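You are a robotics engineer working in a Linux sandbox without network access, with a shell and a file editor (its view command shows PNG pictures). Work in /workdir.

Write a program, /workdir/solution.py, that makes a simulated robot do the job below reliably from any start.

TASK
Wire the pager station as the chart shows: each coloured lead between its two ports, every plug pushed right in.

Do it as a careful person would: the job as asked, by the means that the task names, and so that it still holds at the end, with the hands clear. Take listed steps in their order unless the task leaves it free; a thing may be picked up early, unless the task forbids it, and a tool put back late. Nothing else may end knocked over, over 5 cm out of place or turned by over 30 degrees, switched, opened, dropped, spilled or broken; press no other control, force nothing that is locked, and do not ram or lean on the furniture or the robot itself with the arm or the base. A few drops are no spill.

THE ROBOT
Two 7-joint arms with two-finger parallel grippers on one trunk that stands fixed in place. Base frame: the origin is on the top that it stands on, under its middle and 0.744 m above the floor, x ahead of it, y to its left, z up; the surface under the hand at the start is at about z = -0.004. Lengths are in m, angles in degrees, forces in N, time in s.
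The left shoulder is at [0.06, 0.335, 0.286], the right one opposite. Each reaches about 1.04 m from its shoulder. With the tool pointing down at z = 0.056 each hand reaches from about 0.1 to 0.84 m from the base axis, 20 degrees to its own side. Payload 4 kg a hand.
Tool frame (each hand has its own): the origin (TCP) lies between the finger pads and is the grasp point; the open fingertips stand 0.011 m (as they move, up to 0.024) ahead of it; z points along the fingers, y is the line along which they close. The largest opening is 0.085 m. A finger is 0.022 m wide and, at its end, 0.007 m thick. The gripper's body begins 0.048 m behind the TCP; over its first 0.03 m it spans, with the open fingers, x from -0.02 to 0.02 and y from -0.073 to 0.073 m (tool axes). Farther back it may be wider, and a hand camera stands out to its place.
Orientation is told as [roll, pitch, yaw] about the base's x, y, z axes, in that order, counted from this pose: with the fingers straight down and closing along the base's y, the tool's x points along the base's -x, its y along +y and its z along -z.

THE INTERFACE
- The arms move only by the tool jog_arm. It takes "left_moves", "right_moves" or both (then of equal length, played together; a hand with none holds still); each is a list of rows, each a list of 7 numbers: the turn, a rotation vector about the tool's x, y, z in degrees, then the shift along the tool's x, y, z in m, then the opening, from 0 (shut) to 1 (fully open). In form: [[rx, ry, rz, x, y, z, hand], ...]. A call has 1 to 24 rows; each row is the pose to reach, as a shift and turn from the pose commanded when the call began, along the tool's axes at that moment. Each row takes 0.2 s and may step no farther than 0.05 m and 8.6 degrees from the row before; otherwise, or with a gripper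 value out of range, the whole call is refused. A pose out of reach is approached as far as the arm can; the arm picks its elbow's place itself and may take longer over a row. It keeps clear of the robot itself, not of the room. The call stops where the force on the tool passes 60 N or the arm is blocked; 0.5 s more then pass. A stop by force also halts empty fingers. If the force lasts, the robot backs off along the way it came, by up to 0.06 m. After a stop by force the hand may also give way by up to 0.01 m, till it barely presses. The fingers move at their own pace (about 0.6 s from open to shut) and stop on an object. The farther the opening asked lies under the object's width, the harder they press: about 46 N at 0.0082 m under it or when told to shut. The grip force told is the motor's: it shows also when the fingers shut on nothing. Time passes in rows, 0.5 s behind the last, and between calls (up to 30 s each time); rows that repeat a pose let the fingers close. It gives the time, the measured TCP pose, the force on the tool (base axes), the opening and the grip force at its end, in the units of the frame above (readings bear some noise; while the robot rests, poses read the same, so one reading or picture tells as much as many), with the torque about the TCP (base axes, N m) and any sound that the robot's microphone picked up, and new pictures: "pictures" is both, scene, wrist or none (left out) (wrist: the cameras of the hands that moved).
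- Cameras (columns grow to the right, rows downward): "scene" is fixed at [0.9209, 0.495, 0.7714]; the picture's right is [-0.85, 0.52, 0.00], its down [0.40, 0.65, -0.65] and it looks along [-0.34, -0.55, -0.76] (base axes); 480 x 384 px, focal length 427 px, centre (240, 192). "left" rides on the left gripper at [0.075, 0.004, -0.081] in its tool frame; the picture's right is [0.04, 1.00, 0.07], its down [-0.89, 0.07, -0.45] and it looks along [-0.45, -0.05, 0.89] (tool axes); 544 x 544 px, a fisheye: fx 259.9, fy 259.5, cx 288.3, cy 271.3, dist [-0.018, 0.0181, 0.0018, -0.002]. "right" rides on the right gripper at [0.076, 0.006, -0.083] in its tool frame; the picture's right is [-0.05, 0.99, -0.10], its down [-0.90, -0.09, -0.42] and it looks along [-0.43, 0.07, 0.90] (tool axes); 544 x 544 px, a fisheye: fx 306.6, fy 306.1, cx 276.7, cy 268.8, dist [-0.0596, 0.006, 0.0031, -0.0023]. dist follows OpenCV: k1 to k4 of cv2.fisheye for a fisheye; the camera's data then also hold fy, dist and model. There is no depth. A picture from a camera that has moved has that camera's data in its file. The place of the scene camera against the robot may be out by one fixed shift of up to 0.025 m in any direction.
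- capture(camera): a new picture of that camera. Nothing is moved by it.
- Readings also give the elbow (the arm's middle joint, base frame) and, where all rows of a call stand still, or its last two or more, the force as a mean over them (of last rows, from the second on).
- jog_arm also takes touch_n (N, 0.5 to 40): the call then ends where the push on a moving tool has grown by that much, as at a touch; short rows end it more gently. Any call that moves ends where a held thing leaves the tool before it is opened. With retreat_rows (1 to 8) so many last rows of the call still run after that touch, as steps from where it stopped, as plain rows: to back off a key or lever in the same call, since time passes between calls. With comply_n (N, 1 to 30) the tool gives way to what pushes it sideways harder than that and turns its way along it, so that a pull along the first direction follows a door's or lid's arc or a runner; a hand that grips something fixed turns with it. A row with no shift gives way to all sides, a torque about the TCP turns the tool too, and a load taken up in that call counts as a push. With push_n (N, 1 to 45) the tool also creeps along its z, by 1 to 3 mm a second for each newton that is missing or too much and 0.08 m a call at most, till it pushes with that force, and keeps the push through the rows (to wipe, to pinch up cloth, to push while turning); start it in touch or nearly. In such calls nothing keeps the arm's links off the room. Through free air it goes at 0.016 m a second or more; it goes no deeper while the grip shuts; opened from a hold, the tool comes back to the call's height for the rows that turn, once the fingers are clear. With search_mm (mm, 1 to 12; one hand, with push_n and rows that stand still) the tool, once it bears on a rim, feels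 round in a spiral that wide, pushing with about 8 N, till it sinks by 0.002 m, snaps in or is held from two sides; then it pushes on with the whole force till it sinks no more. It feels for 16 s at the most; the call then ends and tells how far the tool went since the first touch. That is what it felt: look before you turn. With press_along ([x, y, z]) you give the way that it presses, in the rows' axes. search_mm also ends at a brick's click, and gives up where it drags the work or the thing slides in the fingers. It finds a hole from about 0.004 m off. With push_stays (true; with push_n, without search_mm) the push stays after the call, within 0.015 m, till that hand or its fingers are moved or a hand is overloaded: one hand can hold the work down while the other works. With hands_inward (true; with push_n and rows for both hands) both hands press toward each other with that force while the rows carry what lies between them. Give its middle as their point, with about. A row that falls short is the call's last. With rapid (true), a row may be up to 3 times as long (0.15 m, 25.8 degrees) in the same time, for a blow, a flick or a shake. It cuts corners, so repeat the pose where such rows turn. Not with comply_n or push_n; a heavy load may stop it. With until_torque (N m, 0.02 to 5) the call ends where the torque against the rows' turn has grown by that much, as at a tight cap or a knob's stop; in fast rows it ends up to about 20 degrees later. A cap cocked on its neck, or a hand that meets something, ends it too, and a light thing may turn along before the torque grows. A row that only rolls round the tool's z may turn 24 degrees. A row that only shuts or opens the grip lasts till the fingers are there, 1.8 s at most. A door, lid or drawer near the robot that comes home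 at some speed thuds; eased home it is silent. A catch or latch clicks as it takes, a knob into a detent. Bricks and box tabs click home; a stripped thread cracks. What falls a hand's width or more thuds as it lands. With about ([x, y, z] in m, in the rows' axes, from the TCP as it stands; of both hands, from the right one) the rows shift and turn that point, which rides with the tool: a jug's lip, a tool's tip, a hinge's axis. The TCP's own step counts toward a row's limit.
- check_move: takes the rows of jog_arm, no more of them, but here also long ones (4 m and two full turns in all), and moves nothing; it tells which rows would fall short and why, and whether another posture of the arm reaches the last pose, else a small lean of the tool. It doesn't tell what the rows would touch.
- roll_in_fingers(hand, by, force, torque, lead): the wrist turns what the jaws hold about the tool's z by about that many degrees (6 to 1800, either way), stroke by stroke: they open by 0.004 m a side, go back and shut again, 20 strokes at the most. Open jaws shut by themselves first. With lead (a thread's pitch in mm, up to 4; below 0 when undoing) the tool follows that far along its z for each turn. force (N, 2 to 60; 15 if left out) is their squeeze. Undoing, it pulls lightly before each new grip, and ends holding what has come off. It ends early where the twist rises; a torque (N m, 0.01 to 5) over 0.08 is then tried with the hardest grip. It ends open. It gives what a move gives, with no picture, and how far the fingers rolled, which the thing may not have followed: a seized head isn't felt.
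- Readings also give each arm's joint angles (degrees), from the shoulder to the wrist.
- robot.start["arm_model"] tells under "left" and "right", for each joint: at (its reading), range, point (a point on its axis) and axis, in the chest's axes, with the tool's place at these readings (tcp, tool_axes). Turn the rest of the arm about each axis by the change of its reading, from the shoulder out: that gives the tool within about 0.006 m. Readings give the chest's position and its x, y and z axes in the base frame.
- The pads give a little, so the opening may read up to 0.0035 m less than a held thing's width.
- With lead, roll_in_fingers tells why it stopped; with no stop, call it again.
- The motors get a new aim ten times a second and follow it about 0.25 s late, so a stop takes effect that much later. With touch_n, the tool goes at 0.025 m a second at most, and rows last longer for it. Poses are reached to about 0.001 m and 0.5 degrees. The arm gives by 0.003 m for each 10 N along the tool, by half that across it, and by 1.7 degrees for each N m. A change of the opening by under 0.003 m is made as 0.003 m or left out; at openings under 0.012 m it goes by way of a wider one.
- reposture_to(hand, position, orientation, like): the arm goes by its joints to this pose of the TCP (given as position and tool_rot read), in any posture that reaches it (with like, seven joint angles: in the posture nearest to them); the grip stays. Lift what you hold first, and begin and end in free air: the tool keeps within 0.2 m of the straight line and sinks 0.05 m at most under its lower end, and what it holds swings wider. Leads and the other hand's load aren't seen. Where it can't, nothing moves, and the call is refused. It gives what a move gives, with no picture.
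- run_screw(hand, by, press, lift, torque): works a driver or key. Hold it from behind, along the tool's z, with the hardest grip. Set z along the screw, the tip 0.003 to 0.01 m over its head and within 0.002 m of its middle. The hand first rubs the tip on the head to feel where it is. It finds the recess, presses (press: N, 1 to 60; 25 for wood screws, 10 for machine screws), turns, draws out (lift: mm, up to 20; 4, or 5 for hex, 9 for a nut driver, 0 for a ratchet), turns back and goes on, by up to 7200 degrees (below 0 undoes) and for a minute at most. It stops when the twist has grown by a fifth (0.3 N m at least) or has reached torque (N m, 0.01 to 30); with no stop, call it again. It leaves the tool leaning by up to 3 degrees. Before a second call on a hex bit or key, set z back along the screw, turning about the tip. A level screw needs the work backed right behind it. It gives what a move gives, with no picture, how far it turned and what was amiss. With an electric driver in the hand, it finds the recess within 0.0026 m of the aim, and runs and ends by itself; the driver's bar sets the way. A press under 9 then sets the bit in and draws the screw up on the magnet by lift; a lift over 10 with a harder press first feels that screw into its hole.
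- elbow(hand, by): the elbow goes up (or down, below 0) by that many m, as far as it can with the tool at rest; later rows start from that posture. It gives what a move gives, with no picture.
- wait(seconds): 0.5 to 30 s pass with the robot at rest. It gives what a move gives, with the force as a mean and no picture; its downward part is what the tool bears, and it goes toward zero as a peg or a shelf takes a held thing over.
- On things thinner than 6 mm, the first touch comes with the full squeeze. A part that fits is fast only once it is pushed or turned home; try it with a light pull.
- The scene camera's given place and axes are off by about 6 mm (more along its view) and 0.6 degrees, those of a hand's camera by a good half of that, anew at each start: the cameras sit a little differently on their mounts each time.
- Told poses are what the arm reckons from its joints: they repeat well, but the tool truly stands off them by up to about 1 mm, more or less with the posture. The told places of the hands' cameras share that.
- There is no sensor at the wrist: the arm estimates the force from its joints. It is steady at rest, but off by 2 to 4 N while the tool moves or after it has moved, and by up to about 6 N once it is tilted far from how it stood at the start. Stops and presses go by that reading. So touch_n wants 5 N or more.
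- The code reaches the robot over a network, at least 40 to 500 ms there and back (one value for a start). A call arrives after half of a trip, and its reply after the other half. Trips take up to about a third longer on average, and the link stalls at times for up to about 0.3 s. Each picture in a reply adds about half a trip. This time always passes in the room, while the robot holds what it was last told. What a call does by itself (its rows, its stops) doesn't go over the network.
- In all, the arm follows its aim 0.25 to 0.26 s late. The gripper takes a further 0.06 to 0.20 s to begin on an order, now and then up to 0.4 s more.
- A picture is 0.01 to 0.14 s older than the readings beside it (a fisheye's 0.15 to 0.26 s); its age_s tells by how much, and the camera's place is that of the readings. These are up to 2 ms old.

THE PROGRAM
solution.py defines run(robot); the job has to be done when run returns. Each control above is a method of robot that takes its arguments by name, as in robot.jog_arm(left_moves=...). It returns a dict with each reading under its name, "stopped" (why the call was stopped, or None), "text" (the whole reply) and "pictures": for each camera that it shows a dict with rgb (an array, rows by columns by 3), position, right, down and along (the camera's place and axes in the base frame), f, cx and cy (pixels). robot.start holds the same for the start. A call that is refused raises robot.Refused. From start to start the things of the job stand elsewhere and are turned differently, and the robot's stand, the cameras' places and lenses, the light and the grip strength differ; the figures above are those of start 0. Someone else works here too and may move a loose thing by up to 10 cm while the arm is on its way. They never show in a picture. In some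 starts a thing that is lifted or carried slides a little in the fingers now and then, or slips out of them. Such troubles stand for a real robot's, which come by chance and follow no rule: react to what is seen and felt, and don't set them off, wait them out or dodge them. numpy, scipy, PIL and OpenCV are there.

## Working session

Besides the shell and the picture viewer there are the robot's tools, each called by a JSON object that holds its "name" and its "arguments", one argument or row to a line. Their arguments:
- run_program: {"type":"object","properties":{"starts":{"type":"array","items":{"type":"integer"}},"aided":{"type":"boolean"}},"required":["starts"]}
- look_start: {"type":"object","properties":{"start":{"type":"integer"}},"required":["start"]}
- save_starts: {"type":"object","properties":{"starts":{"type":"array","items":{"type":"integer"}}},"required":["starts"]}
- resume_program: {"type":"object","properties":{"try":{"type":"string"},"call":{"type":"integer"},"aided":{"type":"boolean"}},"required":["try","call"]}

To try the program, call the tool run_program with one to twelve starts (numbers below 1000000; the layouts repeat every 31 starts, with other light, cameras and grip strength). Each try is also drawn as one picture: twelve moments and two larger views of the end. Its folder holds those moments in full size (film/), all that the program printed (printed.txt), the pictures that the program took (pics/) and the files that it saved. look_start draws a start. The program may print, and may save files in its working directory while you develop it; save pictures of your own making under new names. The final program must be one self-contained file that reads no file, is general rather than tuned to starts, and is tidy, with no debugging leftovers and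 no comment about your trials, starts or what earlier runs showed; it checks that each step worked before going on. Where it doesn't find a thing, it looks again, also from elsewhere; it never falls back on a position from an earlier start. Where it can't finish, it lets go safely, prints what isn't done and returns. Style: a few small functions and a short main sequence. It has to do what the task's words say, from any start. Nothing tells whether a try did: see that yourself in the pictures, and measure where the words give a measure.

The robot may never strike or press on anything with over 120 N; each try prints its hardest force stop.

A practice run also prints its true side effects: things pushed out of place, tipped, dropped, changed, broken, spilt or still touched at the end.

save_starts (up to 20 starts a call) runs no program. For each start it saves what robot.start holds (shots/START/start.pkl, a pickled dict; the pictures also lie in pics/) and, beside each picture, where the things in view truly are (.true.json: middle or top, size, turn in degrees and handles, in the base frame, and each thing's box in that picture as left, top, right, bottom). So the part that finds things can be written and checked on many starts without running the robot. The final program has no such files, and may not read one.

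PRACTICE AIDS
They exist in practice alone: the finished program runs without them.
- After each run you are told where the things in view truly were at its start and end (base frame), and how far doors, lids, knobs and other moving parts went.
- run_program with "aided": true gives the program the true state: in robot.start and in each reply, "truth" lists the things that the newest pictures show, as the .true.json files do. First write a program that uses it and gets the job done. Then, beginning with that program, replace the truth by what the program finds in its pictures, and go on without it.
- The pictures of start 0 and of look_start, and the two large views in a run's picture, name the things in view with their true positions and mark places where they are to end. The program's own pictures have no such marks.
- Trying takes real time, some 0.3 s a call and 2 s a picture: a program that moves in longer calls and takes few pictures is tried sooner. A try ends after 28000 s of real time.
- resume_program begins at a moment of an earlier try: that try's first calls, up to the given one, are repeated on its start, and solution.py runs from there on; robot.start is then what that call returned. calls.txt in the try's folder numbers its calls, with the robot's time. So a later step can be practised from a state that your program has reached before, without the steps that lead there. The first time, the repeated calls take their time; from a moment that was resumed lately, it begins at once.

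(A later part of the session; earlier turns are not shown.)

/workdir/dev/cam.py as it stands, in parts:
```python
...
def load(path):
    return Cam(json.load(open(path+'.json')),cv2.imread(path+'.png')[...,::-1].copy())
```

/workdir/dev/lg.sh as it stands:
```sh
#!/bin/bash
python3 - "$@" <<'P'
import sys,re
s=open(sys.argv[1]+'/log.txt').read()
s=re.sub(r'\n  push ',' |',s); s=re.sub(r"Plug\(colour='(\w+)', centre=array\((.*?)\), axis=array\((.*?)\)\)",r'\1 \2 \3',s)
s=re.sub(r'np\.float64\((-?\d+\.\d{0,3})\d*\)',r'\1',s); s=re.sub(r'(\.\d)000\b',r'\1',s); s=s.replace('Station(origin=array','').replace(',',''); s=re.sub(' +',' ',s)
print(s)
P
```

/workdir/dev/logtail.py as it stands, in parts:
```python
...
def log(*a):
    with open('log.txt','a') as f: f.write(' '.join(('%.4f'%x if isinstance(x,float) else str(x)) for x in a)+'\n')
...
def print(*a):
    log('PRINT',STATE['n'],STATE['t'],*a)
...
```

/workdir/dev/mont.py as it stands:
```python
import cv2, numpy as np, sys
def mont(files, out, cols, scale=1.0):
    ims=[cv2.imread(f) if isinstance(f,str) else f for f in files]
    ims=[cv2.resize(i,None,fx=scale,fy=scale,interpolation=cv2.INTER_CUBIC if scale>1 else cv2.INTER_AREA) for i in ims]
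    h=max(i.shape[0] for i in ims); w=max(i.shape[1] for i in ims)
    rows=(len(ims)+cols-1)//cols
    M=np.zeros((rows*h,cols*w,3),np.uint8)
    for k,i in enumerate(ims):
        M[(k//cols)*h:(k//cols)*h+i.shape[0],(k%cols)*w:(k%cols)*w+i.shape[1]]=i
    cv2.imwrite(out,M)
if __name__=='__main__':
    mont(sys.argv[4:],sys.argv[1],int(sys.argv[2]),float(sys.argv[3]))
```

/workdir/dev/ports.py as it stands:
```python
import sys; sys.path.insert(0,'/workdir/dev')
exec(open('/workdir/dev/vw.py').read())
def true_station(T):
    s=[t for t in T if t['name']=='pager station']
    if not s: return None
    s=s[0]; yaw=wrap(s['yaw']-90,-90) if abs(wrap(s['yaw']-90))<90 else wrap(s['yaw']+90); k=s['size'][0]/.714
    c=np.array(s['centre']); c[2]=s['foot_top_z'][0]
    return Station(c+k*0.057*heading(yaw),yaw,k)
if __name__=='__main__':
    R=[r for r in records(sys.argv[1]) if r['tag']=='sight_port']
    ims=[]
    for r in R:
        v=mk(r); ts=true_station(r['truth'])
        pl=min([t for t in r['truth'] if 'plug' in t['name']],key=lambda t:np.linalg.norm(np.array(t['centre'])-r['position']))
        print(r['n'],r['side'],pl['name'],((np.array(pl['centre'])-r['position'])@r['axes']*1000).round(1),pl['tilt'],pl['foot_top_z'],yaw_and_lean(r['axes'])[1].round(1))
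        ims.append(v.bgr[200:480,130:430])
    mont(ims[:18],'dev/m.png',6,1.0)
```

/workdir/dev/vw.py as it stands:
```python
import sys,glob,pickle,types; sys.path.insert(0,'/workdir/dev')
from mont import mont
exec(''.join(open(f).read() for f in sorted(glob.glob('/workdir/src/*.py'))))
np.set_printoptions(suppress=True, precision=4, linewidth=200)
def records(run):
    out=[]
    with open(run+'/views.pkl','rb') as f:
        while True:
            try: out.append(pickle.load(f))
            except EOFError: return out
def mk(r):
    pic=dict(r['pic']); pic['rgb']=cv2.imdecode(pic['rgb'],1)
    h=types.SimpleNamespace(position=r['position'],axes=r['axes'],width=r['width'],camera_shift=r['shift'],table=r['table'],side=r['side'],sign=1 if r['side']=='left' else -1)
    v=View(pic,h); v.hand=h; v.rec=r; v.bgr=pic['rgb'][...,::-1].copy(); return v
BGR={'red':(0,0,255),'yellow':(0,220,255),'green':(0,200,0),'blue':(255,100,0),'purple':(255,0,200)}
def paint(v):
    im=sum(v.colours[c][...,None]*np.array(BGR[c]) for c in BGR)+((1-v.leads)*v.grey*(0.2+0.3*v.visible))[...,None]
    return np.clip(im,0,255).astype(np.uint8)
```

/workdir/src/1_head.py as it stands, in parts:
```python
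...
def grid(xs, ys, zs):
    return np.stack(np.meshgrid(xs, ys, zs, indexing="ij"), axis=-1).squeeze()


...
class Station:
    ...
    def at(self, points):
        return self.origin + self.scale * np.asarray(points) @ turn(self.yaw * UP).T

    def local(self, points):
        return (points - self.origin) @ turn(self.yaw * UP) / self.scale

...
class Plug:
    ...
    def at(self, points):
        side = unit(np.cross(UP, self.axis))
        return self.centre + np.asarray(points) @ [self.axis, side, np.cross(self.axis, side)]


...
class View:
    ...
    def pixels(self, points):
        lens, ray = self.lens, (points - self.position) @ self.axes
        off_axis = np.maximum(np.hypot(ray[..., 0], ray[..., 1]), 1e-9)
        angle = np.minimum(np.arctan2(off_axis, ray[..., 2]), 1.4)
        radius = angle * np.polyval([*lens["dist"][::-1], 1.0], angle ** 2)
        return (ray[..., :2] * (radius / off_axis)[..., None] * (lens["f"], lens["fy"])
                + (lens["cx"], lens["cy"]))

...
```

{"name": "run_program", "arguments": {
  "starts": [3,0,6,10],
  "aided": true
}}

```text
start 3: the program ran to its end; ended at 865 s after 389 calls; force stops 0; side effects: none; picture: runs/011_start3/film.png
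truly, at the start (base frame, m): blue station lead middle [0.624, -0.251, -0.001]; blue station plug middle [0.737, -0.222, 0.002], turned 94.0 degrees; blue station plug middle [0.74, -0.263, 0.002], turned 94.0 degrees; green station lead middle [0.603, -0.081, 0.0]; green station plug middle [0.711, -0.037, 0.001], turned -75.0 degrees; green station plug middle [0.721, -0.075, 0.001], turned -75.0 degrees; red station lead middle [0.688, -0.339, 0.002]; red station plug middle [0.728, -0.302, 0.002], turned 94.0 degrees; red station plug middle [0.729, -0.342, 0.002], turned 91.0 degrees; yellow station lead middle [0.573, 0.171, 0.0]; yellow station plug middle [0.685, 0.201, 0.001], turned 94.0 degrees; yellow station plug middle [0.688, 0.161, 0.001], turned 94.0 degrees; purple station lead middle [0.557, 0.242, 0.0]; purple station plug middle [0.636, 0.326, 0.002], turned 126.0 degrees; purple station plug middle [0.66, 0.294, 0.002], turned 125.0 degrees; pager station middle [0.423, 0.016, 0.058], turned 97.0 degrees
truly, at the end (base frame, m): blue station lead middle [0.583, -0.147, 0.015]; blue station plug middle [0.507, -0.111, 0.03], turned -95.0 degrees; blue station plug middle [0.527, -0.272, 0.03], turned -83.0 degrees; green station lead middle [0.607, -0.104, 0.017]; green station plug middle [0.501, -0.059, 0.03], turned 98.0 degrees; green station plug middle [0.516, -0.182, 0.03], turned 98.0 degrees; red station lead middle [0.565, -0.068, 0.023]; red station plug middle [0.497, -0.006, 0.03], turned -98.0 degrees; red station plug middle [0.581, -0.138, 0.001], turned -33.0 degrees; yellow station lead middle [0.518, 0.128, 0.011]; yellow station plug middle [0.474, 0.183, 0.03], turned -84.0 degrees; yellow station plug middle [0.482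, 0.115, 0.03], turned -84.0 degrees; purple station lead middle [0.52, 0.227, 0.01]; purple station plug middle [0.457, 0.32, 0.03], turned 99.0 degrees; purple station plug middle [0.467, 0.236, 0.03], turned -87.0 degrees; pager station middle [0.423, 0.016, 0.058], turned 97.0 degrees
t 864.8 calls 389 | 286 644.2000 no plug for the open ports is to be seen. | 305 679.7000 the right hand did not get to its place. | 319 714.0000 the right hand did not get to its place. | 328 730.9000 the red plug is not where it was. | 340 755.9000 the right hand did not get to its place. | 349 774.9000 the red plug is not where it was. | 358 794.4000 the red plug is not where it was. | 370 824.8000 the right hand did not get to its place. | 379 842.1000 the red plug is not where it was. | 388 862.4000 the red plug is not where it was. | 389 864.8000 Not done: no plug is seated in port 6

start 0: the program ran to its end; ended at 707 s after 320 calls; force stops 0; side effects: none; picture: runs/011_start0/film.png
truly, at the start (base frame, m): blue station lead middle [0.585, -0.25, -0.001]; blue station plug middle [0.698, -0.215, 0.001], turned 95.0 degrees; blue station plug middle [0.701, -0.256, 0.001], turned 95.0 degrees; green station lead middle [0.622, -0.086, 0.01]; green station plug middle [0.702, -0.087, 0.001], turned 67.0 degrees; green station plug middle [0.687, -0.122, 0.001], turned -112.0 degrees; red station lead middle [0.583, -0.339, -0.001]; red station plug middle [0.693, -0.304, 0.001], turned 96.0 degrees; red station plug middle [0.697, -0.345, 0.001], turned 96.0 degrees; yellow station lead middle [0.479, 0.211, -0.001]; yellow station plug middle [0.592, 0.239, 0.001], turned -87.0 degrees; yellow station plug middle [0.594, 0.199, 0.001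], turned -87.0 degrees; purple station lead middle [0.507, 0.272, 0.0]; purple station plug middle [0.599, 0.342, 0.001], turned 118.0 degrees; purple station plug middle [0.618, 0.307, 0.001], turned 118.0 degrees; pager station middle [0.386, -0.001, 0.058], turned 94.0 degrees
truly, at the end (base frame, m): blue station lead middle [0.533, -0.172, 0.013]; blue station plug middle [0.465, -0.133, 0.03], turned -88.0 degrees; blue station plug middle [0.474, -0.296, 0.03], turned -87.0 degrees; green station lead middle [0.54, -0.152, 0.027]; green station plug middle [0.462, -0.081, 0.03], turned -88.0 degrees; green station plug middle [0.469, -0.205, 0.03], turned 94.0 degrees; red station lead middle [0.462, 0.021, 0.053]; red station plug middle [0.461, -0.028, 0.03], turned -89.0 degrees; red station plug middle [0.457, 0.041, 0.031], turned 89.0 degrees; yellow station lead middle [0.463, 0.159, 0.005]; yellow station plug middle [0.454, 0.095, 0.031], turned 87.0 degrees; yellow station plug middle [0.449, 0.163, 0.03], turned 93.0 degrees; purple station lead middle [0.505, 0.217, 0.012]; purple station plug middle [0.446, 0.216, 0.031], turned -87.0 degrees; purple station plug middle [0.441, 0.301, 0.03], turned -90.0 degrees; pager station middle [0.388, -0.001, 0.058], turned 93.0 degrees
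t 706.4 calls 320 | 320 706.4000 All leads are plugged in.

start 6: the program ran to its end; ended at 989 s after 532 calls; force stops 0; side effects: none; picture: runs/011_start6/film.png
truly, at the start (base frame, m): blue station lead middle [0.646, -0.103, 0.003]; blue station plug middle [0.753, -0.057, 0.005], turned -75.0 degrees; blue station plug middle [0.763, -0.095, 0.005], turned -75.0 degrees; green station lead middle [0.644, -0.055, 0.003]; green station plug middle [0.715, 0.036, 0.005], turned 135.0 degrees; green station plug middle [0.743, 0.008, 0.005], turned 135.0 degrees; red station lead middle [0.622, -0.231, 0.009]; red station plug middle [0.7, -0.154, 0.005], turned 120.0 degrees; red station plug middle [0.719, -0.187, 0.005], turned -60.0 degrees; yellow station lead middle [0.565, 0.265, 0.003]; yellow station plug middle [0.617, 0.368, 0.005], turned 141.0 degrees; yellow station plug middle [0.649, 0.342, 0.005], turned 141.0 degrees; purple station lead middle [0.508, 0.4, 0.018]; purple station plug middle [0.592, 0.452, 0.005], turned 104.0 degrees; purple station plug middle [0.601, 0.414, 0.005], turned -75.0 degrees; pager station middle [0.391, 0.105, 0.06], turned 106.0 degrees
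truly, at the end (base frame, m): blue station lead middle [0.626, 0.007, 0.02]; blue station plug middle [0.543, 0.022, 0.033], turned 115.0 degrees; blue station plug middle [0.609, -0.121, 0.033], turned 116.0 degrees; green station lead middle [0.636, 0.05, 0.014]; green station plug middle [0.52, 0.068, 0.033], turned -66.0 degrees; green station plug middle [0.572, -0.041, 0.033], turned -65.0 degrees; red station lead middle [0.496, 0.16, 0.068]; red station plug middle [0.5, 0.116, 0.033], turned -66.0 degrees; red station plug middle [0.472, 0.177, 0.033], turned -65.0 degrees; yellow station lead middle [0.511, 0.221, 0.013]; yellow station plug middle [0.449, 0.224, 0.033], turned -63.0 degrees; yellow station plug middle [0.422, 0.283, 0.033], turned -69.0 degrees; purple station lead middle [0.462, 0.407, 0.03]; purple station plug middle [0.364, 0.406, 0.033], turned 115.0 degrees; purple station plug middle [0.399, 0.331, 0.033], turned 119.0 degrees; pager station middle [0.425, 0.113, 0.06], turned 115.0 degrees
t 989.4 calls 532 | 238 453.4000 the blue plug did not snap into port 3. | 256 479.4000 the right hand did not get to its place. | 273 505.2000 the right hand did not get to its place. | 290 528.5000 the right hand did not get to its place. | 307 552.7000 the right hand did not get to its place. | 325 579.7000 the right hand did not get to its place. | 430 789.1000 the right hand did not get to its place. | 532 989.4000 All leads are plugged in.

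start 10: the program ran to its end; ended at 930 s after 432 calls; force stops 0; side effects: none; picture: runs/011_start10/film.png
truly, at the start (base frame, m): blue station lead middle [0.594, -0.309, 0.022]; blue station plug middle [0.692, -0.304, 0.005], turned 78.0 degrees; blue station plug middle [0.684, -0.343, 0.005], turned -101.0 degrees; green station lead middle [0.48, -0.161, 0.002]; green station plug middle [0.584, -0.216, 0.005], turned -127.0 degrees; green station plug middle [0.561, -0.247, 0.005], turned -125.0 degrees; red station lead middle [0.559, -0.392, 0.003]; red station plug middle [0.674, -0.381, 0.005], turned 83.0 degrees; red station plug middle [0.669, -0.422, 0.005], turned 83.0 degrees; yellow station lead middle [0.647, 0.034, 0.002]; yellow station plug middle [0.763, 0.036, 0.005], turned 78.0 degrees; yellow station plug middle [0.755, -0.004, 0.005], turned 78.0 degrees; purple station lead middle [0.675, 0.144, 0.002]; purple station plug middle [0.789, 0.123, 0.005], turned 66.0 degrees; purple station plug middle [0.773, 0.086, 0.005], turned 67.0 degrees; pager station middle [0.447, 0.031, 0.061], turned 79.0 degrees
truly, at the end (base frame, m): blue station lead middle [0.595, -0.197, 0.032]; blue station plug middle [0.503, -0.27, 0.034], turned -98.0 degrees; blue station plug middle [0.522, -0.11, 0.034], turned -98.0 degrees; green station lead middle [0.521, -0.152, 0.011]; green station plug middle [0.514, -0.181, 0.033], turned 105.0 degrees; green station plug middle [0.556, -0.154, 0.032], turned -108.0 degrees; red station lead middle [0.546, 0.001, 0.034]; red station plug middle [0.537, -0.006, 0.034], turned -98.0 degrees; red station plug middle [0.545, 0.062, 0.033], turned 86.0 degrees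; yellow station lead middle [0.687, 0.164, 0.009]; yellow station plug middle [0.598, 0.109, 0.005], turned -62.0 degrees; yellow station plug middle [0.56, 0.182, 0.034], turned -97.0 degrees; purple station lead middle [0.68, 0.257, 0.016]; purple station plug middle [0.566, 0.235, 0.033], turned -98.0 degrees; purple station plug middle [0.577, 0.318, 0.033], turned -101.0 degrees; pager station middle [0.47, 0.032, 0.061], turned 83.0 degrees
t 929.9 calls 432 | 71 156.7000 the right hand did not get to its place. | 167 364.9000 the yellow plug is not where it was. | 240 535.1000 the left hand did not get to its place. | 252 555.0000 the green plug is not where it was. | 323 713.7000 the green plug is not where it was. | 405 885.6000 the green plug is not where it was. | 414 900.5000 the yellow plug is not where it was. | 428 921.8000 the left hand did not get to its place. | 432 929.9000 Not done: no plug is seated in port 4, 7
```

```bash
cd /workdir; for d in runs/011*; do echo $d; dev/lg.sh $d | grep -E '^(snap|PRINT)' | sed -E 's/([0-9]\.[0-9])[0-9]+/\1/g'; done
```

```text
runs/011_start0
snap True 1 [-1.5 -0.6 -0.5] [-0.1 -2.4 -0.2] [ 0.1 0.5 -2. ]
snap True 1 [ 0.0 -0.5 -0.2] [-0. -2.6 -0.1] [ 1.5 0.5 -2.5]
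snap True 1 [-1.3 -0.9 -0.4] [ 0.5 -2. -0.4] [-0.3 -0.1 1. ]
snap True 1 [-1.2 -0.1 -0.0] [ 0.9 -2.6 -0.1] [ 0. 1.1 -1.4]
snap True 1 [-0.2 -0.5 0.3] [ 0.2 -1.7 -0.2] [-0.5 0.3 1.3]
snap True 1 [-0.7 -0.6 -0.1] [ 1.1 -2.4 -0.3] [ 0.1 0.4 -0.8]
snap True 1 [-1.8 -0.3 -0.5] [-0.5 -2. -0. ] [ 1.3 0.7 -1.9]
snap True 1 [-2.1 -0.4 -0.5] [-0.7 -1.9 0.3] [ 1.7 0.8 -2.7]
snap True 6 [-0.8 -0.0 0.0] [ 1.2 -3.6 -0.7] [19.2 4.5 -6.7]
snap True 1 [-1.4 -0.1 1.0] [ 0.8 -2.3 -0.4] [ 0.4 -0.9 0.1]
PRINT 320 706.4 All leads are plugged in.
runs/011_start10
snap True 1 [-0.8 -0.1 -0.2] [-0. -2.3 -0.6] [-0.3 0.3 0. ]
PRINT 71 156.7 Looking again: the right hand did not get to its place.
snap True 1 [-0.8 -0.3 -0.7] [ 0.1 -2.5 -0.2] [ 2.4 -0.1 -0.8]
snap True 1 [-1.6 -0.0 0.2] [ 0. -2.3 -0.3] [ 3. 0.5 -1. ]
snap True 1 [-2.4 -0.1 -0.0] [-0.6 -2.3 0. ] [ 0. -0.5 -1.8]
PRINT 167 364.9 Looking again: the yellow plug is not where it was.
snap True 1 [-0.9 -0.4 -0.3] [-0.5 -2.9 0.3] [-0.7 0.3 -0.9]
snap True 2 [-0.8 -0.7 -0.5] [ 0.1 -1.1 -0.1] [8.8 7.3 1.5]
PRINT 240 535.1 Looking again: the left hand did not get to its place.
PRINT 252 555.0 Looking again: the green plug is not where it was.
snap True 1 [-0.9 -0.2 -0.2] [-0. -2.8 -0.5] [ 3.5 0.5 -1.1]
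snap True 1 [-2.8 -0.0 0.1] [-0.3 -1.2 -0.5] [0.7 1.2 0. ]
PRINT 323 713.7 Looking again: the green plug is not where it was.
snap True 1 [-1.5 -0.4 -0.1] [-0.3 -2.1 0.4] [ 0.3 -0.4 0.5]
snap True 1 [-1.0 -0.1 -0.2] [-0.5 -2.5 0.2] [1.3 0. 0.1]
PRINT 405 885.6 Looking again: the green plug is not where it was.
PRINT 414 900.5 Looking again: the yellow plug is not where it was.
PRINT 428 921.8 Looking again: the left hand did not get to its place.
PRINT 432 929.9 Not done: no plug is seated in port 4 7
runs/011_start3
snap True 1 [-0.9 0.3 -0.0] [ 0.8 -2.4 -0.6] [ 1.7 0.5 -1.4]
snap True 1 [-1.4 0.1 -0.4] [ 0.7 -2.3 -0.3] [ 1.7 -0.3 -0.6]
snap True 1 [-0.0 -0.1 0.5 ] [ 0.1 -2. 0.3] [ 2.2 0.7 -0.7]
snap True 1 [-1.0 -0.1 -0.1 ] [-0.1 -3. 0.1] [ 3.2 -0.2 0. ]
snap True 1 [-0.2 -0.0 -0.1] [ 0. -2.4 -0.1] [ 2.8 -0.9 0.1]
snap True 1 [ 0.5 -0.0 -0.1] [ 0.2 -2. 0.1] [ 3.1 0.8 -0.4]
snap True 5 [-0.3 0.3 -2.6] [ 0.5 -4.3 0.3] [18.7 3.6 -8. ]
snap True 1 [-0.7 0.6 -0.3] [ 1.1 -2.9 -0.4] [ 1.4 -0.3 -1.8]
snap True 1 [-1.3 0.7 -0.5] [ 0.5 -1.7 -0.1] [ 1.6 -0.3 -1.9]
PRINT 286 644.2 Looking again: no plug for the open ports is to be seen.
PRINT 305 679.7 Looking again: the right hand did not get to its place.
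PRINT 319 714.0 Looking again: the right hand did not get to its place.
PRINT 328 730.9 Looking again: the red plug is not where it was.
PRINT 340 755.9 Looking again: the right hand did not get to its place.
PRINT 349 774.9 Looking again: the red plug is not where it was.
PRINT 358 794.4 Looking again: the red plug is not where it was.
PRINT 370 824.8 Looking again: the right hand did not get to its place.
PRINT 379 842.1 Looking again: the red plug is not where it was.
PRINT 388 862.4 Looking again: the red plug is not where it was.
PRINT 389 864.8 Not done: no plug is seated in port 6
runs/011_start6
snap True 1 [-1.1 0.3 -1.4] [ 0.4 -2.3 -0. ] [ 0.9 -0.6 0. ]
snap True 1 [-1.6 -0.4 -0.3] [ 0.1 -1.6 0.2] [ 2.2 -1.4 -1.3]
snap True 8 [-1.2 -0.4 2.8] [-0.4 3.1 -0.3] [15.6 8.9 -1.6]
snap True 1 [-0.4 -0.1 -0.1] [ 1. -2.5 -0.4] [ 0.4 0.4 -0.4]
snap True 1 [ 0.2 -0.1 -0.0] [ 0.9 -2.1 0.2] [ 1.4 -0.4 0.1]
snap False 47 [-2.3 -0.3 2.3] [ 3.9 -8. -0.9] [ 7.9 5. -3.2]
PRINT 238 453.4 Looking again: the blue plug did not snap into port 3.
PRINT 256 479.4 Looking again: the right hand did not get to its place.
PRINT 273 505.2 Looking again: the right hand did not get to its place.
PRINT 290 528.5 Looking again: the right hand did not get to its place.
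PRINT 307 552.7 Looking again: the right hand did not get to its place.
PRINT 325 579.7 Looking again: the right hand did not get to its place.
snap True 5 [-0.1 0.1 -0.9] [ 1.1 -1.9 -0.3] [20.2 12.1 -6.4]
snap True 1 [-0.7 0.2 -0.4] [ 0.7 -2.3 0.2] [ 0.7 0.4 -1.1]
snap True 7 [-1.4 0.1 -0.1] [ 1.2 -1.3 0.4] [18. 6.3 -5.6]
PRINT 430 789.1 Looking again: the right hand did not get to its place.
snap True 1 [-0.6 0.1 -0.8] [ 1.2 -1.4 -0.5] [-0.7 1.1 -0.6]
snap True 1 [-0.7 -0.0 0.0] [ 1.3 -1.7 -1. ] [ 0.9 2.1 -1.5]
snap True 12 [ 0.3 -0.1 0.7] [ 0.4 -0.5 -1.2] [23.1 14.6 -3.6]
PRINT 532 989.4 All leads are plugged in.
```

```bash
cd /workdir && for d in runs/00[89]* runs/01[01]*; do echo $d $(stat -c %y $d/solution.py | cut -c12-19) $(ls -tr $d/pics | head -1 | xargs -I{} stat -c %y $d/pics/{} | cut -c12-19) $(stat -c %y $d/film.png | cut -c12-19) $(ls $d/pics/*.png | wc -l); done; cat > dev/mv.sh <<'E'
#!/bin/bash
sed -n "$2p" $1/moves.txt | sed -E "s/'(press_along|about)': \[[^]]*\],?//g; s/; the commanded pose.*'(, 'heard|\])/\1/; s/the force on the tool changed by as much as was asked.*/TOUCH/; s/\{'pictures': 'wrist'\}/PIC/" | tr -s ' ' | cut -c1-${3:-260}
E
chmod +x dev/mv.sh; dev/lg.sh runs/011_start10 | grep -vE '^(port|top|snap)' | sed -E 's/([0-9]\.[0-9]{3})[0-9]+/\1/g'
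```

```text
runs/008_start3 19:58:13 00:00:00 00:00:00 96
runs/009_start3 20:35:37 00:00:00 00:00:00 3
runs/010_start3 20:57:38 00:00:00 00:00:00 3
runs/011_start0 21:13:26 00:00:00 00:00:00 60
runs/011_start10 21:13:27 00:00:00 00:00:00 94
runs/011_start3 21:13:22 00:00:00 00:00:00 91
runs/011_start6 21:13:24 00:00:00 00:00:00 90
survey n 6 t 14.5 ([0.502 0.026 0. ]) yaw=-10.798 scale=0.986) []
calib left [ 0.492 3.064 -1.823] -0.000
calib right [-1.044 3.680 4.102] -0.000
survey n 27 t 64.7 ([ 0.502 0.021 -0.000]) yaw=-10.705 scale=0.991) []
==== choose (green [ 0.581 -0.214 0.004] [ 0.766 -0.642 0. ] 1) cpu 2.3
fit green [ 0.582 -0.215 0.003] [ 0.809 -0.587 -0.021] 0.741
grasp -0.003 [0.0 0.0] green [-0.003 0. 0.019] [-1. -0. -0.005] 0.011
survey n 60 t 125.5 ([ 0.502 0.021 -0.000]) yaw=-10.780 scale=0.990) [1]
==== choose (green [ 0.560 -0.245 0.004] [ 0.766 -0.642 0. ] 3) cpu 2.4
fit green [ 0.560 -0.247 0.003] [ 0.814 -0.578 -0.034] 0.741
grasp -0.003 [0.0 0.0] green [-0.003 0. 0.019] [-1. 0. 0.005] 0.011
PRINT 71 156.7 Looking again: the right hand did not get to its place.
survey n 78 t 169.2 ([ 0.526 0.026 -0.000]) yaw=-6.797 scale=0.991) [1]
==== choose (blue [ 0.693 -0.304 0.004] [ 0.984 -0.173 0. ] 0) cpu 2.3
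fit blue [ 0.691 -0.305 0.003] [ 0.977 -0.211 -0.010] 0.796
grasp -0.003 [0.0 0.0] blue [-0.003 0. 0.019] [-1. -0. 0.003] 0.011
survey n 106 t 234.4 ([ 0.525 0.026 -0.000]) yaw=-6.761 scale=0.990) [0 1]
==== choose (blue [ 0.665 -0.345 0.004] [ 0.342 -0.939 0. ] 2) cpu 2.2
fit blue [ 0.664 -0.345 0.003] [ 0.395 -0.918 -0.005 ] 0.738
grasp -0.003 [0.0 0.0] blue [-0.002 -0. 0.019] [-1. 0. 0.003] 0.010
survey n 134 t 296.3 ([ 0.525 0.026 -0.000]) yaw=-6.835 scale=0.990) [0 1 2]
==== choose (yellow [0.762 0.038 0.004] [ 0.984 -0.173 0. ] 6) cpu 1.7
fit yellow [0.764 0.036 0.003] [ 0.979 -0.200 -0.007 ] 0.835
grasp -0.003 [0.0 0.0] yellow [-0.001 0. 0.023] [-0.962 -0. 0.270] 0.011
survey n 163 t 356.0 ([ 0.525 0.026 -0.000]) yaw=-6.757 scale=0.990) [0 1 2 6]
==== choose (yellow [0.546 0.145 0.004] [-0.984 0.173 0. ] 6) cpu 1.7
fit yellow [0.533 0.126 0.003] [-0.967 0.023 0.250] 0.245
PRINT 167 364.9 Looking again: the yellow plug is not where it was.
survey n 172 t 371.3 ([ 0.525 0.026 -0.000]) yaw=-6.708 scale=0.990) [0 1 2]
==== choose (purple [0.788 0.124 0.004] [ 0.939 -0.342 0. ] 8) cpu 1.8
fit purple [0.789 0.122 0.003] [ 0.916 -0.399 -0.003] 0.827
grasp -0.003 [0.0 0.0] purple [-0.002 -0. 0.022] [-0.969 -0. 0.247] 0.010
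survey n 201 t 438.0 ([ 0.525 0.026 -0.000]) yaw=-6.802 scale=0.990) [0 1 2 8]
==== choose (purple [0.773 0.086 0.004] [ 0.984 -0.173 0. ] 9) cpu 1.6
fit purple [0.773 0.086 0.003] [ 0.986 -0.163 -0.009] 0.831
grasp -0.003 [0.0 0.0] purple [-0.001 -0. 0.023] [-0.969 0. 0.245] 0.010
survey n 231 t 520.3 ([ 0.525 0.026 -0.000]) yaw=-6.814 scale=0.990) [0 1 2 8 9]
==== choose (yellow [0.550 0.115 0.033] [-0.992 0.118 -0. ] 6) cpu 0.0
fit yellow [0.550 0.114 0.032] [-0.990 0.131 0.029] 0.801
grasp -0.003 [0.0 0.0] yellow [-0.003 -0. 0.018] [-0.999 -0. -0.029] 0.010
PRINT 240 535.1 Looking again: the left hand did not get to its place.
survey n 248 t 547.3 ([ 0.527 0.027 -0.000]) yaw=-6.623 scale=0.989) [0 1 2 8 9]
==== choose (green [ 0.554 -0.152 0.004] [-0.766 -0.642 0. ] 3) cpu 1.0
fit green [ 0.552 -0.174 0.009] [-0.609 -0.651 0.451] 0.249
PRINT 252 555.0 Looking again: the green plug is not where it was.
survey n 257 t 562.0 ([ 0.526 0.027 -0.000]) yaw=-6.673 scale=0.989) [0 1 2 8 9]
==== choose (red [ 0.675 -0.381 0.004] [ 0.984 -0.173 0. ] 4) cpu 1.0
fit red [ 0.674 -0.382 0.003] [ 0.990 -0.123 -0.067] 0.687
grasp -0.003 [0.0 0.0] red [-0.002 -0. 0.019] [-1. -0. 0.001] 0.011
survey n 287 t 631.6 ([ 0.526 0.027 -0.000]) yaw=-6.728 scale=0.989) [0 1 2 4 8 9]
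==== choose (red [ 0.648 -0.292 0.004] [ 0.173 -0.984 0. ] 5) cpu 1.2
fit red [ 0.648 -0.295 0.001] [ 0.181 -0.979 -0.089] 0.598
grasp -0.003 [0.0 0.0] red [-0.003 0. 0.019] [-1. 0. 0.007] 0.010
survey n 319 t 705.8 ([ 0.526 0.027 -0.000]) yaw=-6.747 scale=0.989) [0 1 2 4 5 8 9]
==== choose (green [ 0.553 -0.154 0.004] [-0.766 -0.642 0. ] 3) cpu 0.7
fit green [ 0.563 -0.158 0.002] [ 0.438 0.896 -0.058 ] 0.208
PRINT 323 713.7 Looking again: the green plug is not where it was.
survey n 328 t 721.2 ([ 0.526 0.026 -0.000]) yaw=-6.584 scale=0.991) [0 1 2 4 5 8 9]
==== choose (yellow [0.609 0.108 0.004] [-0.5 0.866 0. ] 6) cpu 0.8
fit yellow [0.609 0.109 0.003] [-0.450 0.892 -0.009] 0.839
grasp -0.003 [0.0 0.0] yellow [-0.003 0. 0.019] [-1. -0. 0.007] 0.010
survey n 356 t 770.8 ([ 0.526 0.027 -0.000]) yaw=-6.596 scale=0.991) [0 1 2 4 5 6 8 9]
==== choose (yellow [ 0.781 -0.000 0.004] [0.984 0.173 0. ] 7) cpu 0.6
fit yellow [ 0.778 -0.000 0.004 ] [ 0.995 0.093 -0.009 ] 0.840
grasp -0.003 [0.0 0.0] yellow [-0.000 0. 0.024] [-0.913 0. 0.406] 0.010
survey n 374 t 814.8 ([ 0.526 0.027 -0.000]) yaw=-6.597 scale=0.990) [0 1 2 4 5 6 8 9]
==== choose (yellow [0.748 0.086 0.004] [0.766 0.642 0. ] 7) cpu 0.6
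fit yellow [0.750 0.086 0.004 ] [ 0.764 0.644 -0.004] 0.851
grasp -0.003 [0.0 0.0] yellow [-0.003 0. 0.021] [-0.990 0. 0.139] 0.010
survey n 401 t 877.8 ([ 0.526 0.027 -0.000]) yaw=-6.564 scale=0.991) [0 1 2 4 5 6 7 8 9]
==== choose (green [ 0.551 -0.150 0.004] [-0.866 -0.5 0. ] 3) cpu 0.4
fit green [ 0.542 -0.153 0.012 ] [-0.654 -0.502 0.564] 0.268
PRINT 405 885.6 Looking again: the green plug is not where it was.
survey n 410 t 893.0 ([ 0.525 0.027 -0.000]) yaw=-6.844 scale=0.990) [0 1 2 4 5 6 7 8 9]
==== choose (yellow [0.549 0.151 0.004] [-0.866 0.5 0. ] 6) cpu 0.4
fit yellow [0.542 0.123 0.013] [-0.986 0.135 0.087] 0.259
PRINT 414 900.5 Looking again: the yellow plug is not where it was.
survey n 419 t 906.8 ([ 0.525 0.026 -0.000]) yaw=-6.810 scale=0.990) [0 1 2 4 5 7 8 9]
==== choose (yellow [0.550 0.115 0.033] [-0.992 0.118 -0. ] 6) cpu 0.0
fit yellow [0.549 0.115 0.032] [-0.993 0.110 0.035] 0.778
grasp -0.003 [0.0 0.0] yellow [-0.003 0. 0.018] [-0.999 -0. -0.035] 0.010
PRINT 428 921.8 Looking again: the left hand did not get to its place.
PRINT 432 929.9 Not done: no plug is seated in port 4 7
```

```bash
cd /workdir && cat > dev/tops.py <<'E'
"""top views of each survey: tops.py run [first last]"""
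import sys; sys.path.insert(0,'/workdir/dev')
exec(open('/workdir/dev/vw.py').read())
import re
run=sys.argv[1]
R=[r for r in records(run) if r['tag']=='survey']
m=re.search(r'survey.*?array\(\[(.*?)\]\), yaw=(?:np.float64\()?([-\d.]+)',open(run+'/log.txt').read().split('calib')[-1])
st=Station(np.array([float(x) for x in m[1].split(',')]),float(m[2]))
lo,hi=(int(sys.argv[2]),int(sys.argv[3])) if len(sys.argv)>2 else (0,9999)
ims=[]
for a,b in zip(R[::2],R[1::2]):
    if not lo<=b['n']<=hi: continue
    P=st.at(grid(np.arange(0.33,-0.03,-0.0016),np.arange(0.45,-0.45,-0.0016),0.012))
    out=[]
    for r in (a,b):
        v=mk(r); px=np.float32(v.pixels(P)); im=cv2.remap(v.bgr,px[...,0],px[...,1],cv2.INTER_CUBIC)
        out.append(np.clip(im*(190/np.median(im,axis=(0,1))),0,255).astype(np.uint8))
    w=out[0].shape[1]//2; im=np.hstack([out[0][:,:w],out[1][:,w:]]).copy()
    cv2.putText(im,str(b['n']),(3,18),0,0.6,(0,0,0),2); im[:,-2:]=0; ims.append(im)
mont(ims,'/workdir/dev/m.png',3,1.0)
E
python3 dev/tops.py runs/011_start10 20 430
```

```text
(no output)
```

View /workdir/dev/m.png

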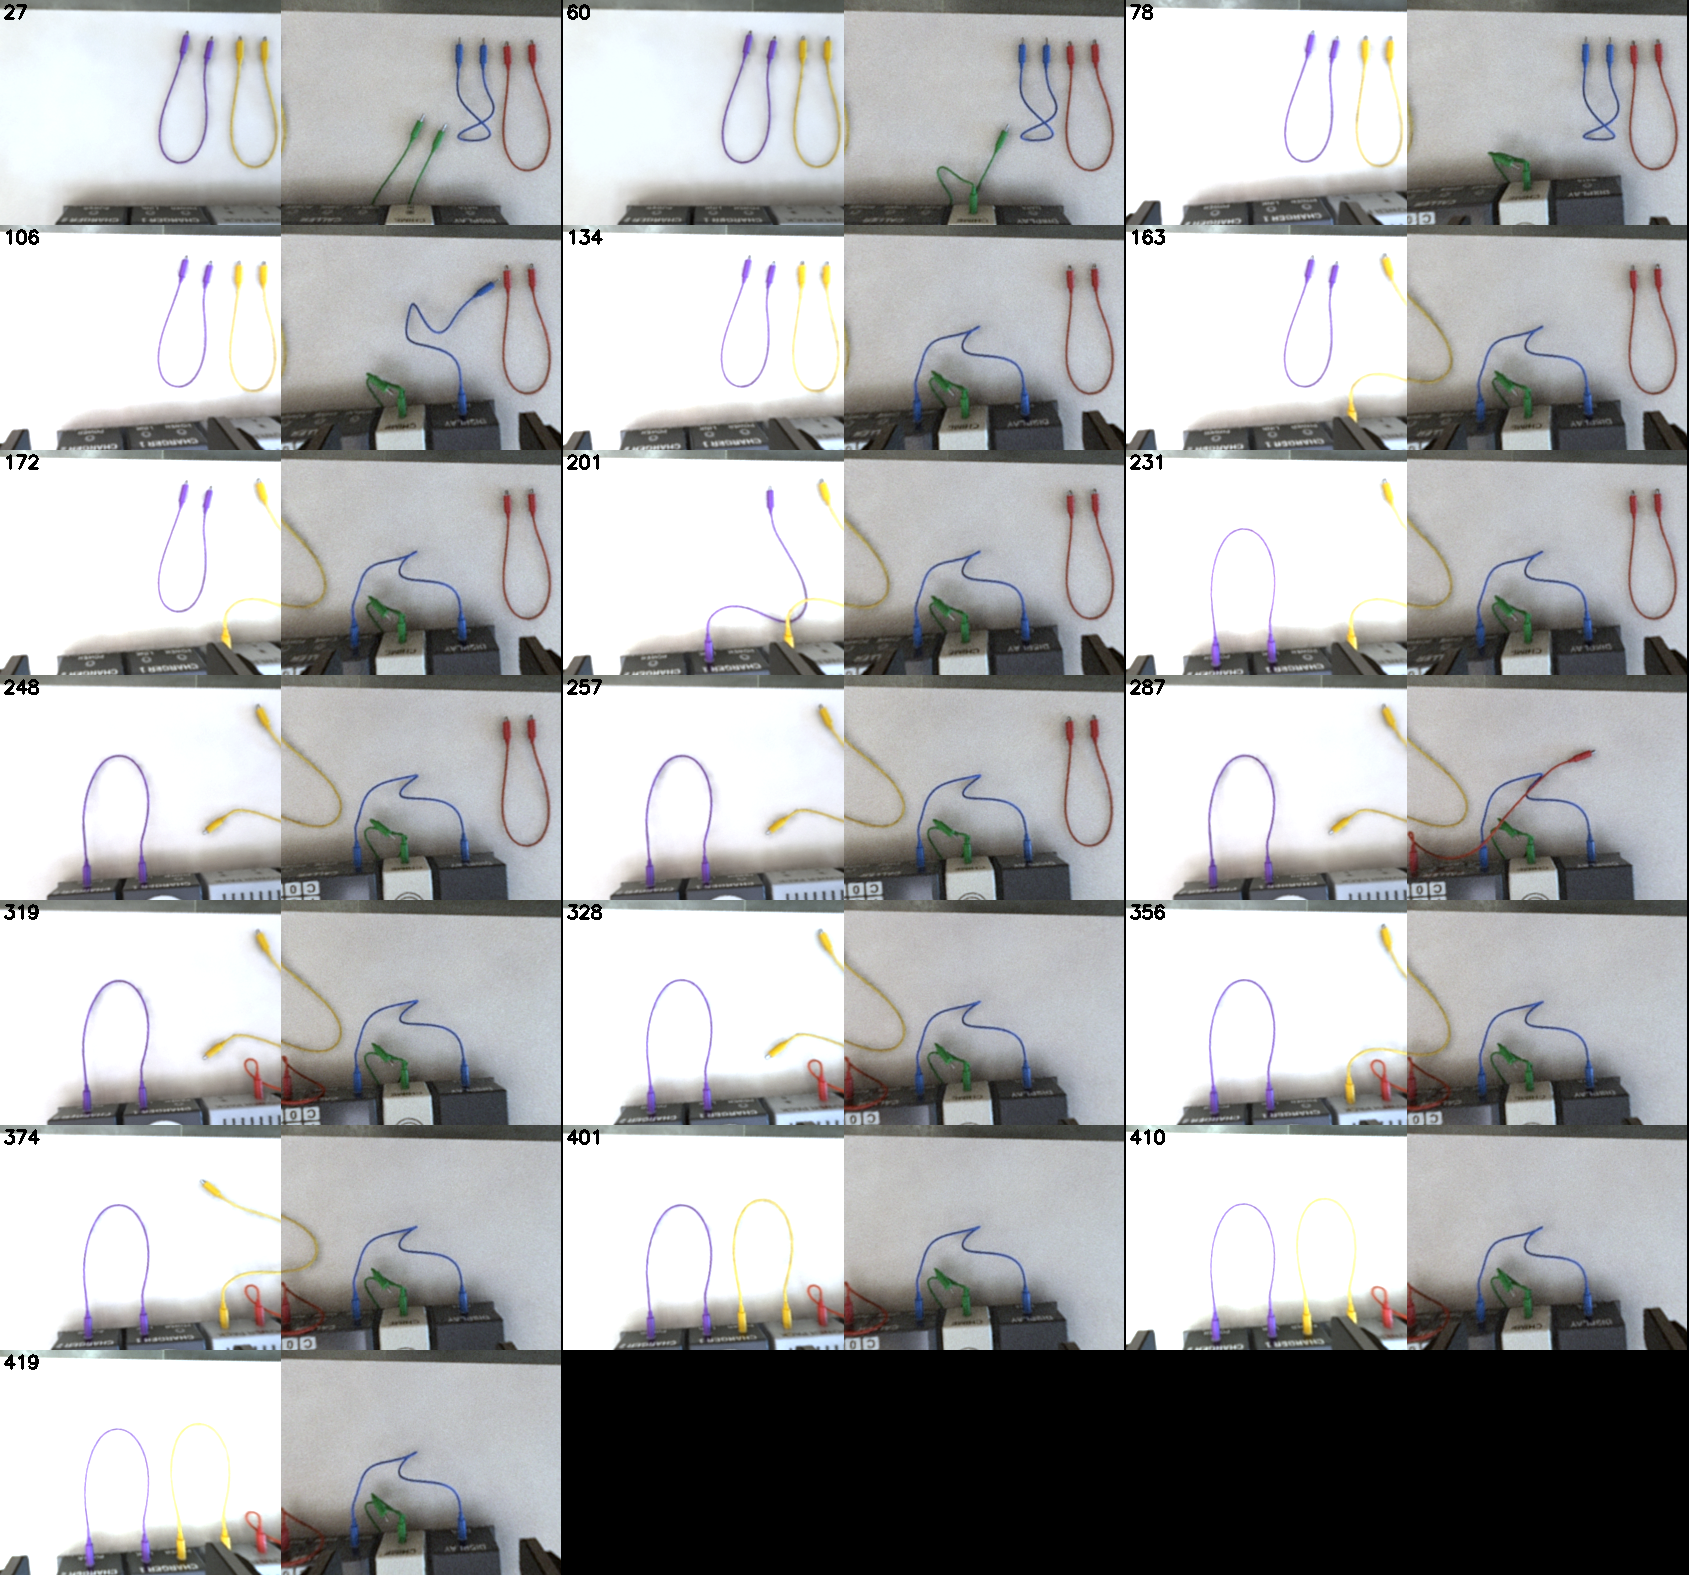

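```bash
cd /workdir && dev/mv.sh runs/011_start10 36,46; dev/mv.sh runs/011_start10 68,75; python3 - <<'E'
import sys; sys.path.insert(0,'/workdir/dev')
from ports import *
import json
for s in range(34):
    T=[]
    for f in glob.glob(f'/workdir/shots/{s}/pics/*.true.json'):
        j=json.load(open(f)); T+= j if isinstance(j,list) else j.get('things',j)
    st=true_station(T); out={}
    for t in T:
        if 'lead' in t['name'] and 'corners' in t:
            x=st.local(np.array(t['corners']))[:,0].min(); c=st.local(np.array(t['centre']))
            if x<0.035 or c[0]<0.1: out[t['name'].split()[0]]=(round(float(x),3),c[:2].round(3).tolist(),round(t['top_z']-float(st.origin[2]),3))
    if out: print(s,out)
E
```

```text
36 t=86.3 r n=1 [ 0.5797 -0.2138 0.0247] err=[ 0. -0.1 0. ] [0.0, 0.3, -35.7] F=[ 1.7 1.8 -1. ] w=0.0111 J=[ 6 50 -10 87 11 44 123] 
37 t=89.8 r n=2 [ 0.5748 -0.2092 0.0947] err=[-4.9 4.6 -4.6] [-0.2, 0.8, -35.4] F=[-6.4 6. -5.4] w=0.0111 J=[ 6 43 -12 85 10 54 124] {'touch_n': 14} 
38 t=90.8 r n=1 [ 0.5783 -0.2139 0.0991] err=[-1.4 -0.1 -0.2] [0.1, 0.1, -35.8] F=[-6.6 6.4 -6.4] w=0.0111 J=[ 5 43 -12 85 10 53 124] {'touch_n': 14} 
39 t=95.5 r n=21 [ 0.5275 -0.1954 0.103 ] err=[ 4.9 -3.1 3.7] [0.0, 0.3, 169.0] F=[-0.6 1.8 -1.6] w=0.0115 J=[ 35 39 30 96 -24 51 -6] {'touch_n': 14} 
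40 t=96.4 r n=1 [ 0.524 -0.1937 0.1003] err=[ 1.4 -1.4 1. ] [0.0, 0.4, 169.4] F=[ 1.4 -0.1 0.1] w=0.0111 J=[ 36 39 30 97 -24 50 -6] {'touch_n': 14} 
41 t=97.4 r n=2 [ 0.4964 -0.243 0.0894] err=[-4.1 5.6 -3.1] [-0.6, -3.2, 169.6] F=[-2.8 9.1 -3.8] w=0.0111 J=[ 29 38 28 102 -24 50 2] 
42 t=98.2 r n=1 [ 0.4995 -0.2483 0.0918] err=[-1. 0.3 -0.7] [0.0, -2.4, 169.7] F=[-4.9 9.8 -4.8] w=0.0111 J=[ 29 37 29 102 -24 49 1] 
43 t=99.0 r n=1 [ 0.4996 -0.2482 0.0919] err=[0.1 0.1 0.1] [0.0, -2.4, 169.7] F=[-4.9 9.9 -4.8] w=0.0111 J=[ 29 37 29 102 -24 49 1] PIC 
44 t=100.9 l n=6 [0.4811 0.0941 0.1765] err=[ 0.1 -0.5 -0.9] [19.8, 0.5, 169.2] F=[-2.4 2. 2.7] w=0.0 J=[ 17 29 1 97 -25 54 9] 
45 t=102.3 l n=4 [0.4753 0.0645 0.1029] err=[-0.1 -0.6 0.5] [20.2, -0.1, 169.3] F=[-2.5 1.3 0.6] w=0.0 J=[ 19 37 -2 101 -28 43 12] 
46 t=104.3 l n=8 [0.4758 0.0649 0.0892] err=[ 0.5 0.4 11.3] [20.1, -0.1, 169.3] F=[-2.8 -0.7 2. ] w=0.0 J=[ 20 38 -1 101 -30 42 14] {'touch_n': 8} ["stopped in row 7 (left hand): TOUCH
68 t=146.8 r n=1 [ 0.5578 -0.2459 0.0242] err=[0.1 0.1 0. ] [-0.4, -0.3, -35.5] F=[ 0.1 -0.1 1.3] w=0.0111 J=[ 6 47 -7 94 8 40 128] 
69 t=150.4 r n=2 [ 0.5524 -0.2426 0.0933] err=[-5.4 3.3 -6. ] [-0.8, 0.4, -35.2] F=[-6.5 5.3 -7.8] w=0.0111 J=[ 6 40 -7 91 6 50 129] {'touch_n': 14} 
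70 t=151.4 r n=1 [ 0.5576 -0.2464 0.0988] err=[-0.2 -0.5 -0.5] [-0.4, -0.2, -35.5] F=[-8. 6.4 -8. ] w=0.0111 J=[ 5 40 -7 91 7 50 129] {'touch_n': 14} 
71 t=156.7 r n=21 [ 0.5514 -0.154 0.0987] err=[ 6. -83. -0.6] [0.8, -1.7, -131.2] F=[-2.3 -2.1 -2.2] w=0.0111 J=[ 31 42 18 87 -13 54 39] {'touch_n': 14} ["stopped in row 14 (right hand): TOUCH
72 t=160.0 r n=8 [ 0.552 -0.1513 0.0413] err=[ 0.6 2.7 14.8] [0.9, -1.6, -131.1] F=[-0.4 0. 2.3] w=0.0111 J=[ 30 47 16 89 -14 47 40] {'touch_n': 8} ["stopped in row 8 (right hand): TOUCH
73 t=161.2 r n=1 [ 0.552 -0.1507 0.0414] err=[0. 0.6 0.1] [0.4, -1.5, -130.6] F=[0.4 0.4 0.2] w=0.0278 J=[ 30 47 16 88 -14 47 40] 
74 t=163.8 r n=6 [ 0.5506 -0.1511 0.1679] err=[-1.4 -0.4 -2.1] [0.4, -1.6, -130.6] F=[-0.6 0.7 0.5] w=0.0278 J=[ 31 37 17 82 -10 64 37] 
75 t=164.9 l n=2 [0.6769 0.2497 0.2664] err=[-0.3 -0.5 -0.4] [0.3, 8.0, 169.1] F=[-2. -1.5 1.6] w=0.0851 J=[12 40 12 58 -9 76 9] 
0 {'yellow': (-0.022, [0.051, 0.205], 0.007), 'purple': (0.007, [0.083, 0.264], 0.008)}Traceback (most recent call last):
  File "<stdin>", line 11, in <module>
AttributeError: 'NoneType' object has no attribute 'local'
```

```bash
cd /workdir && cat > dev/show.py <<'E'
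"""show.py run lo hi [tag] : raw pictures"""
import sys; sys.path.insert(0,'/workdir/dev')
exec(open('/workdir/dev/vw.py').read())
ims=[]
for spec in sys.argv[1:]:
    run,lo,hi,*tag=spec.split(':')
    for r in records('/workdir/runs/'+run):
        if int(lo)<=r['n']<=int(hi) and (not tag or r['tag'] in tag):
            im=cv2.imdecode(r['pic']['rgb'],1)[60:460,80:480,::-1]
            im=(255*np.clip(im/np.percentile(im,85,axis=(0,1))*0.85,0,1)**0.8).astype(np.uint8).copy()
            cv2.putText(im,f"{run[9:]}:{r['n']} {r['tag']}",(3,18),0,0.6,(0,0,255),2); ims.append(im)
mont(ims,'/workdir/dev/m.png',4,1.0)
E
python3 dev/show.py 011_start10:28:66:examine:sight_port 011_start10:248:252:examine 011_start10:110:134:sight_port
```

```text
(no output)
```

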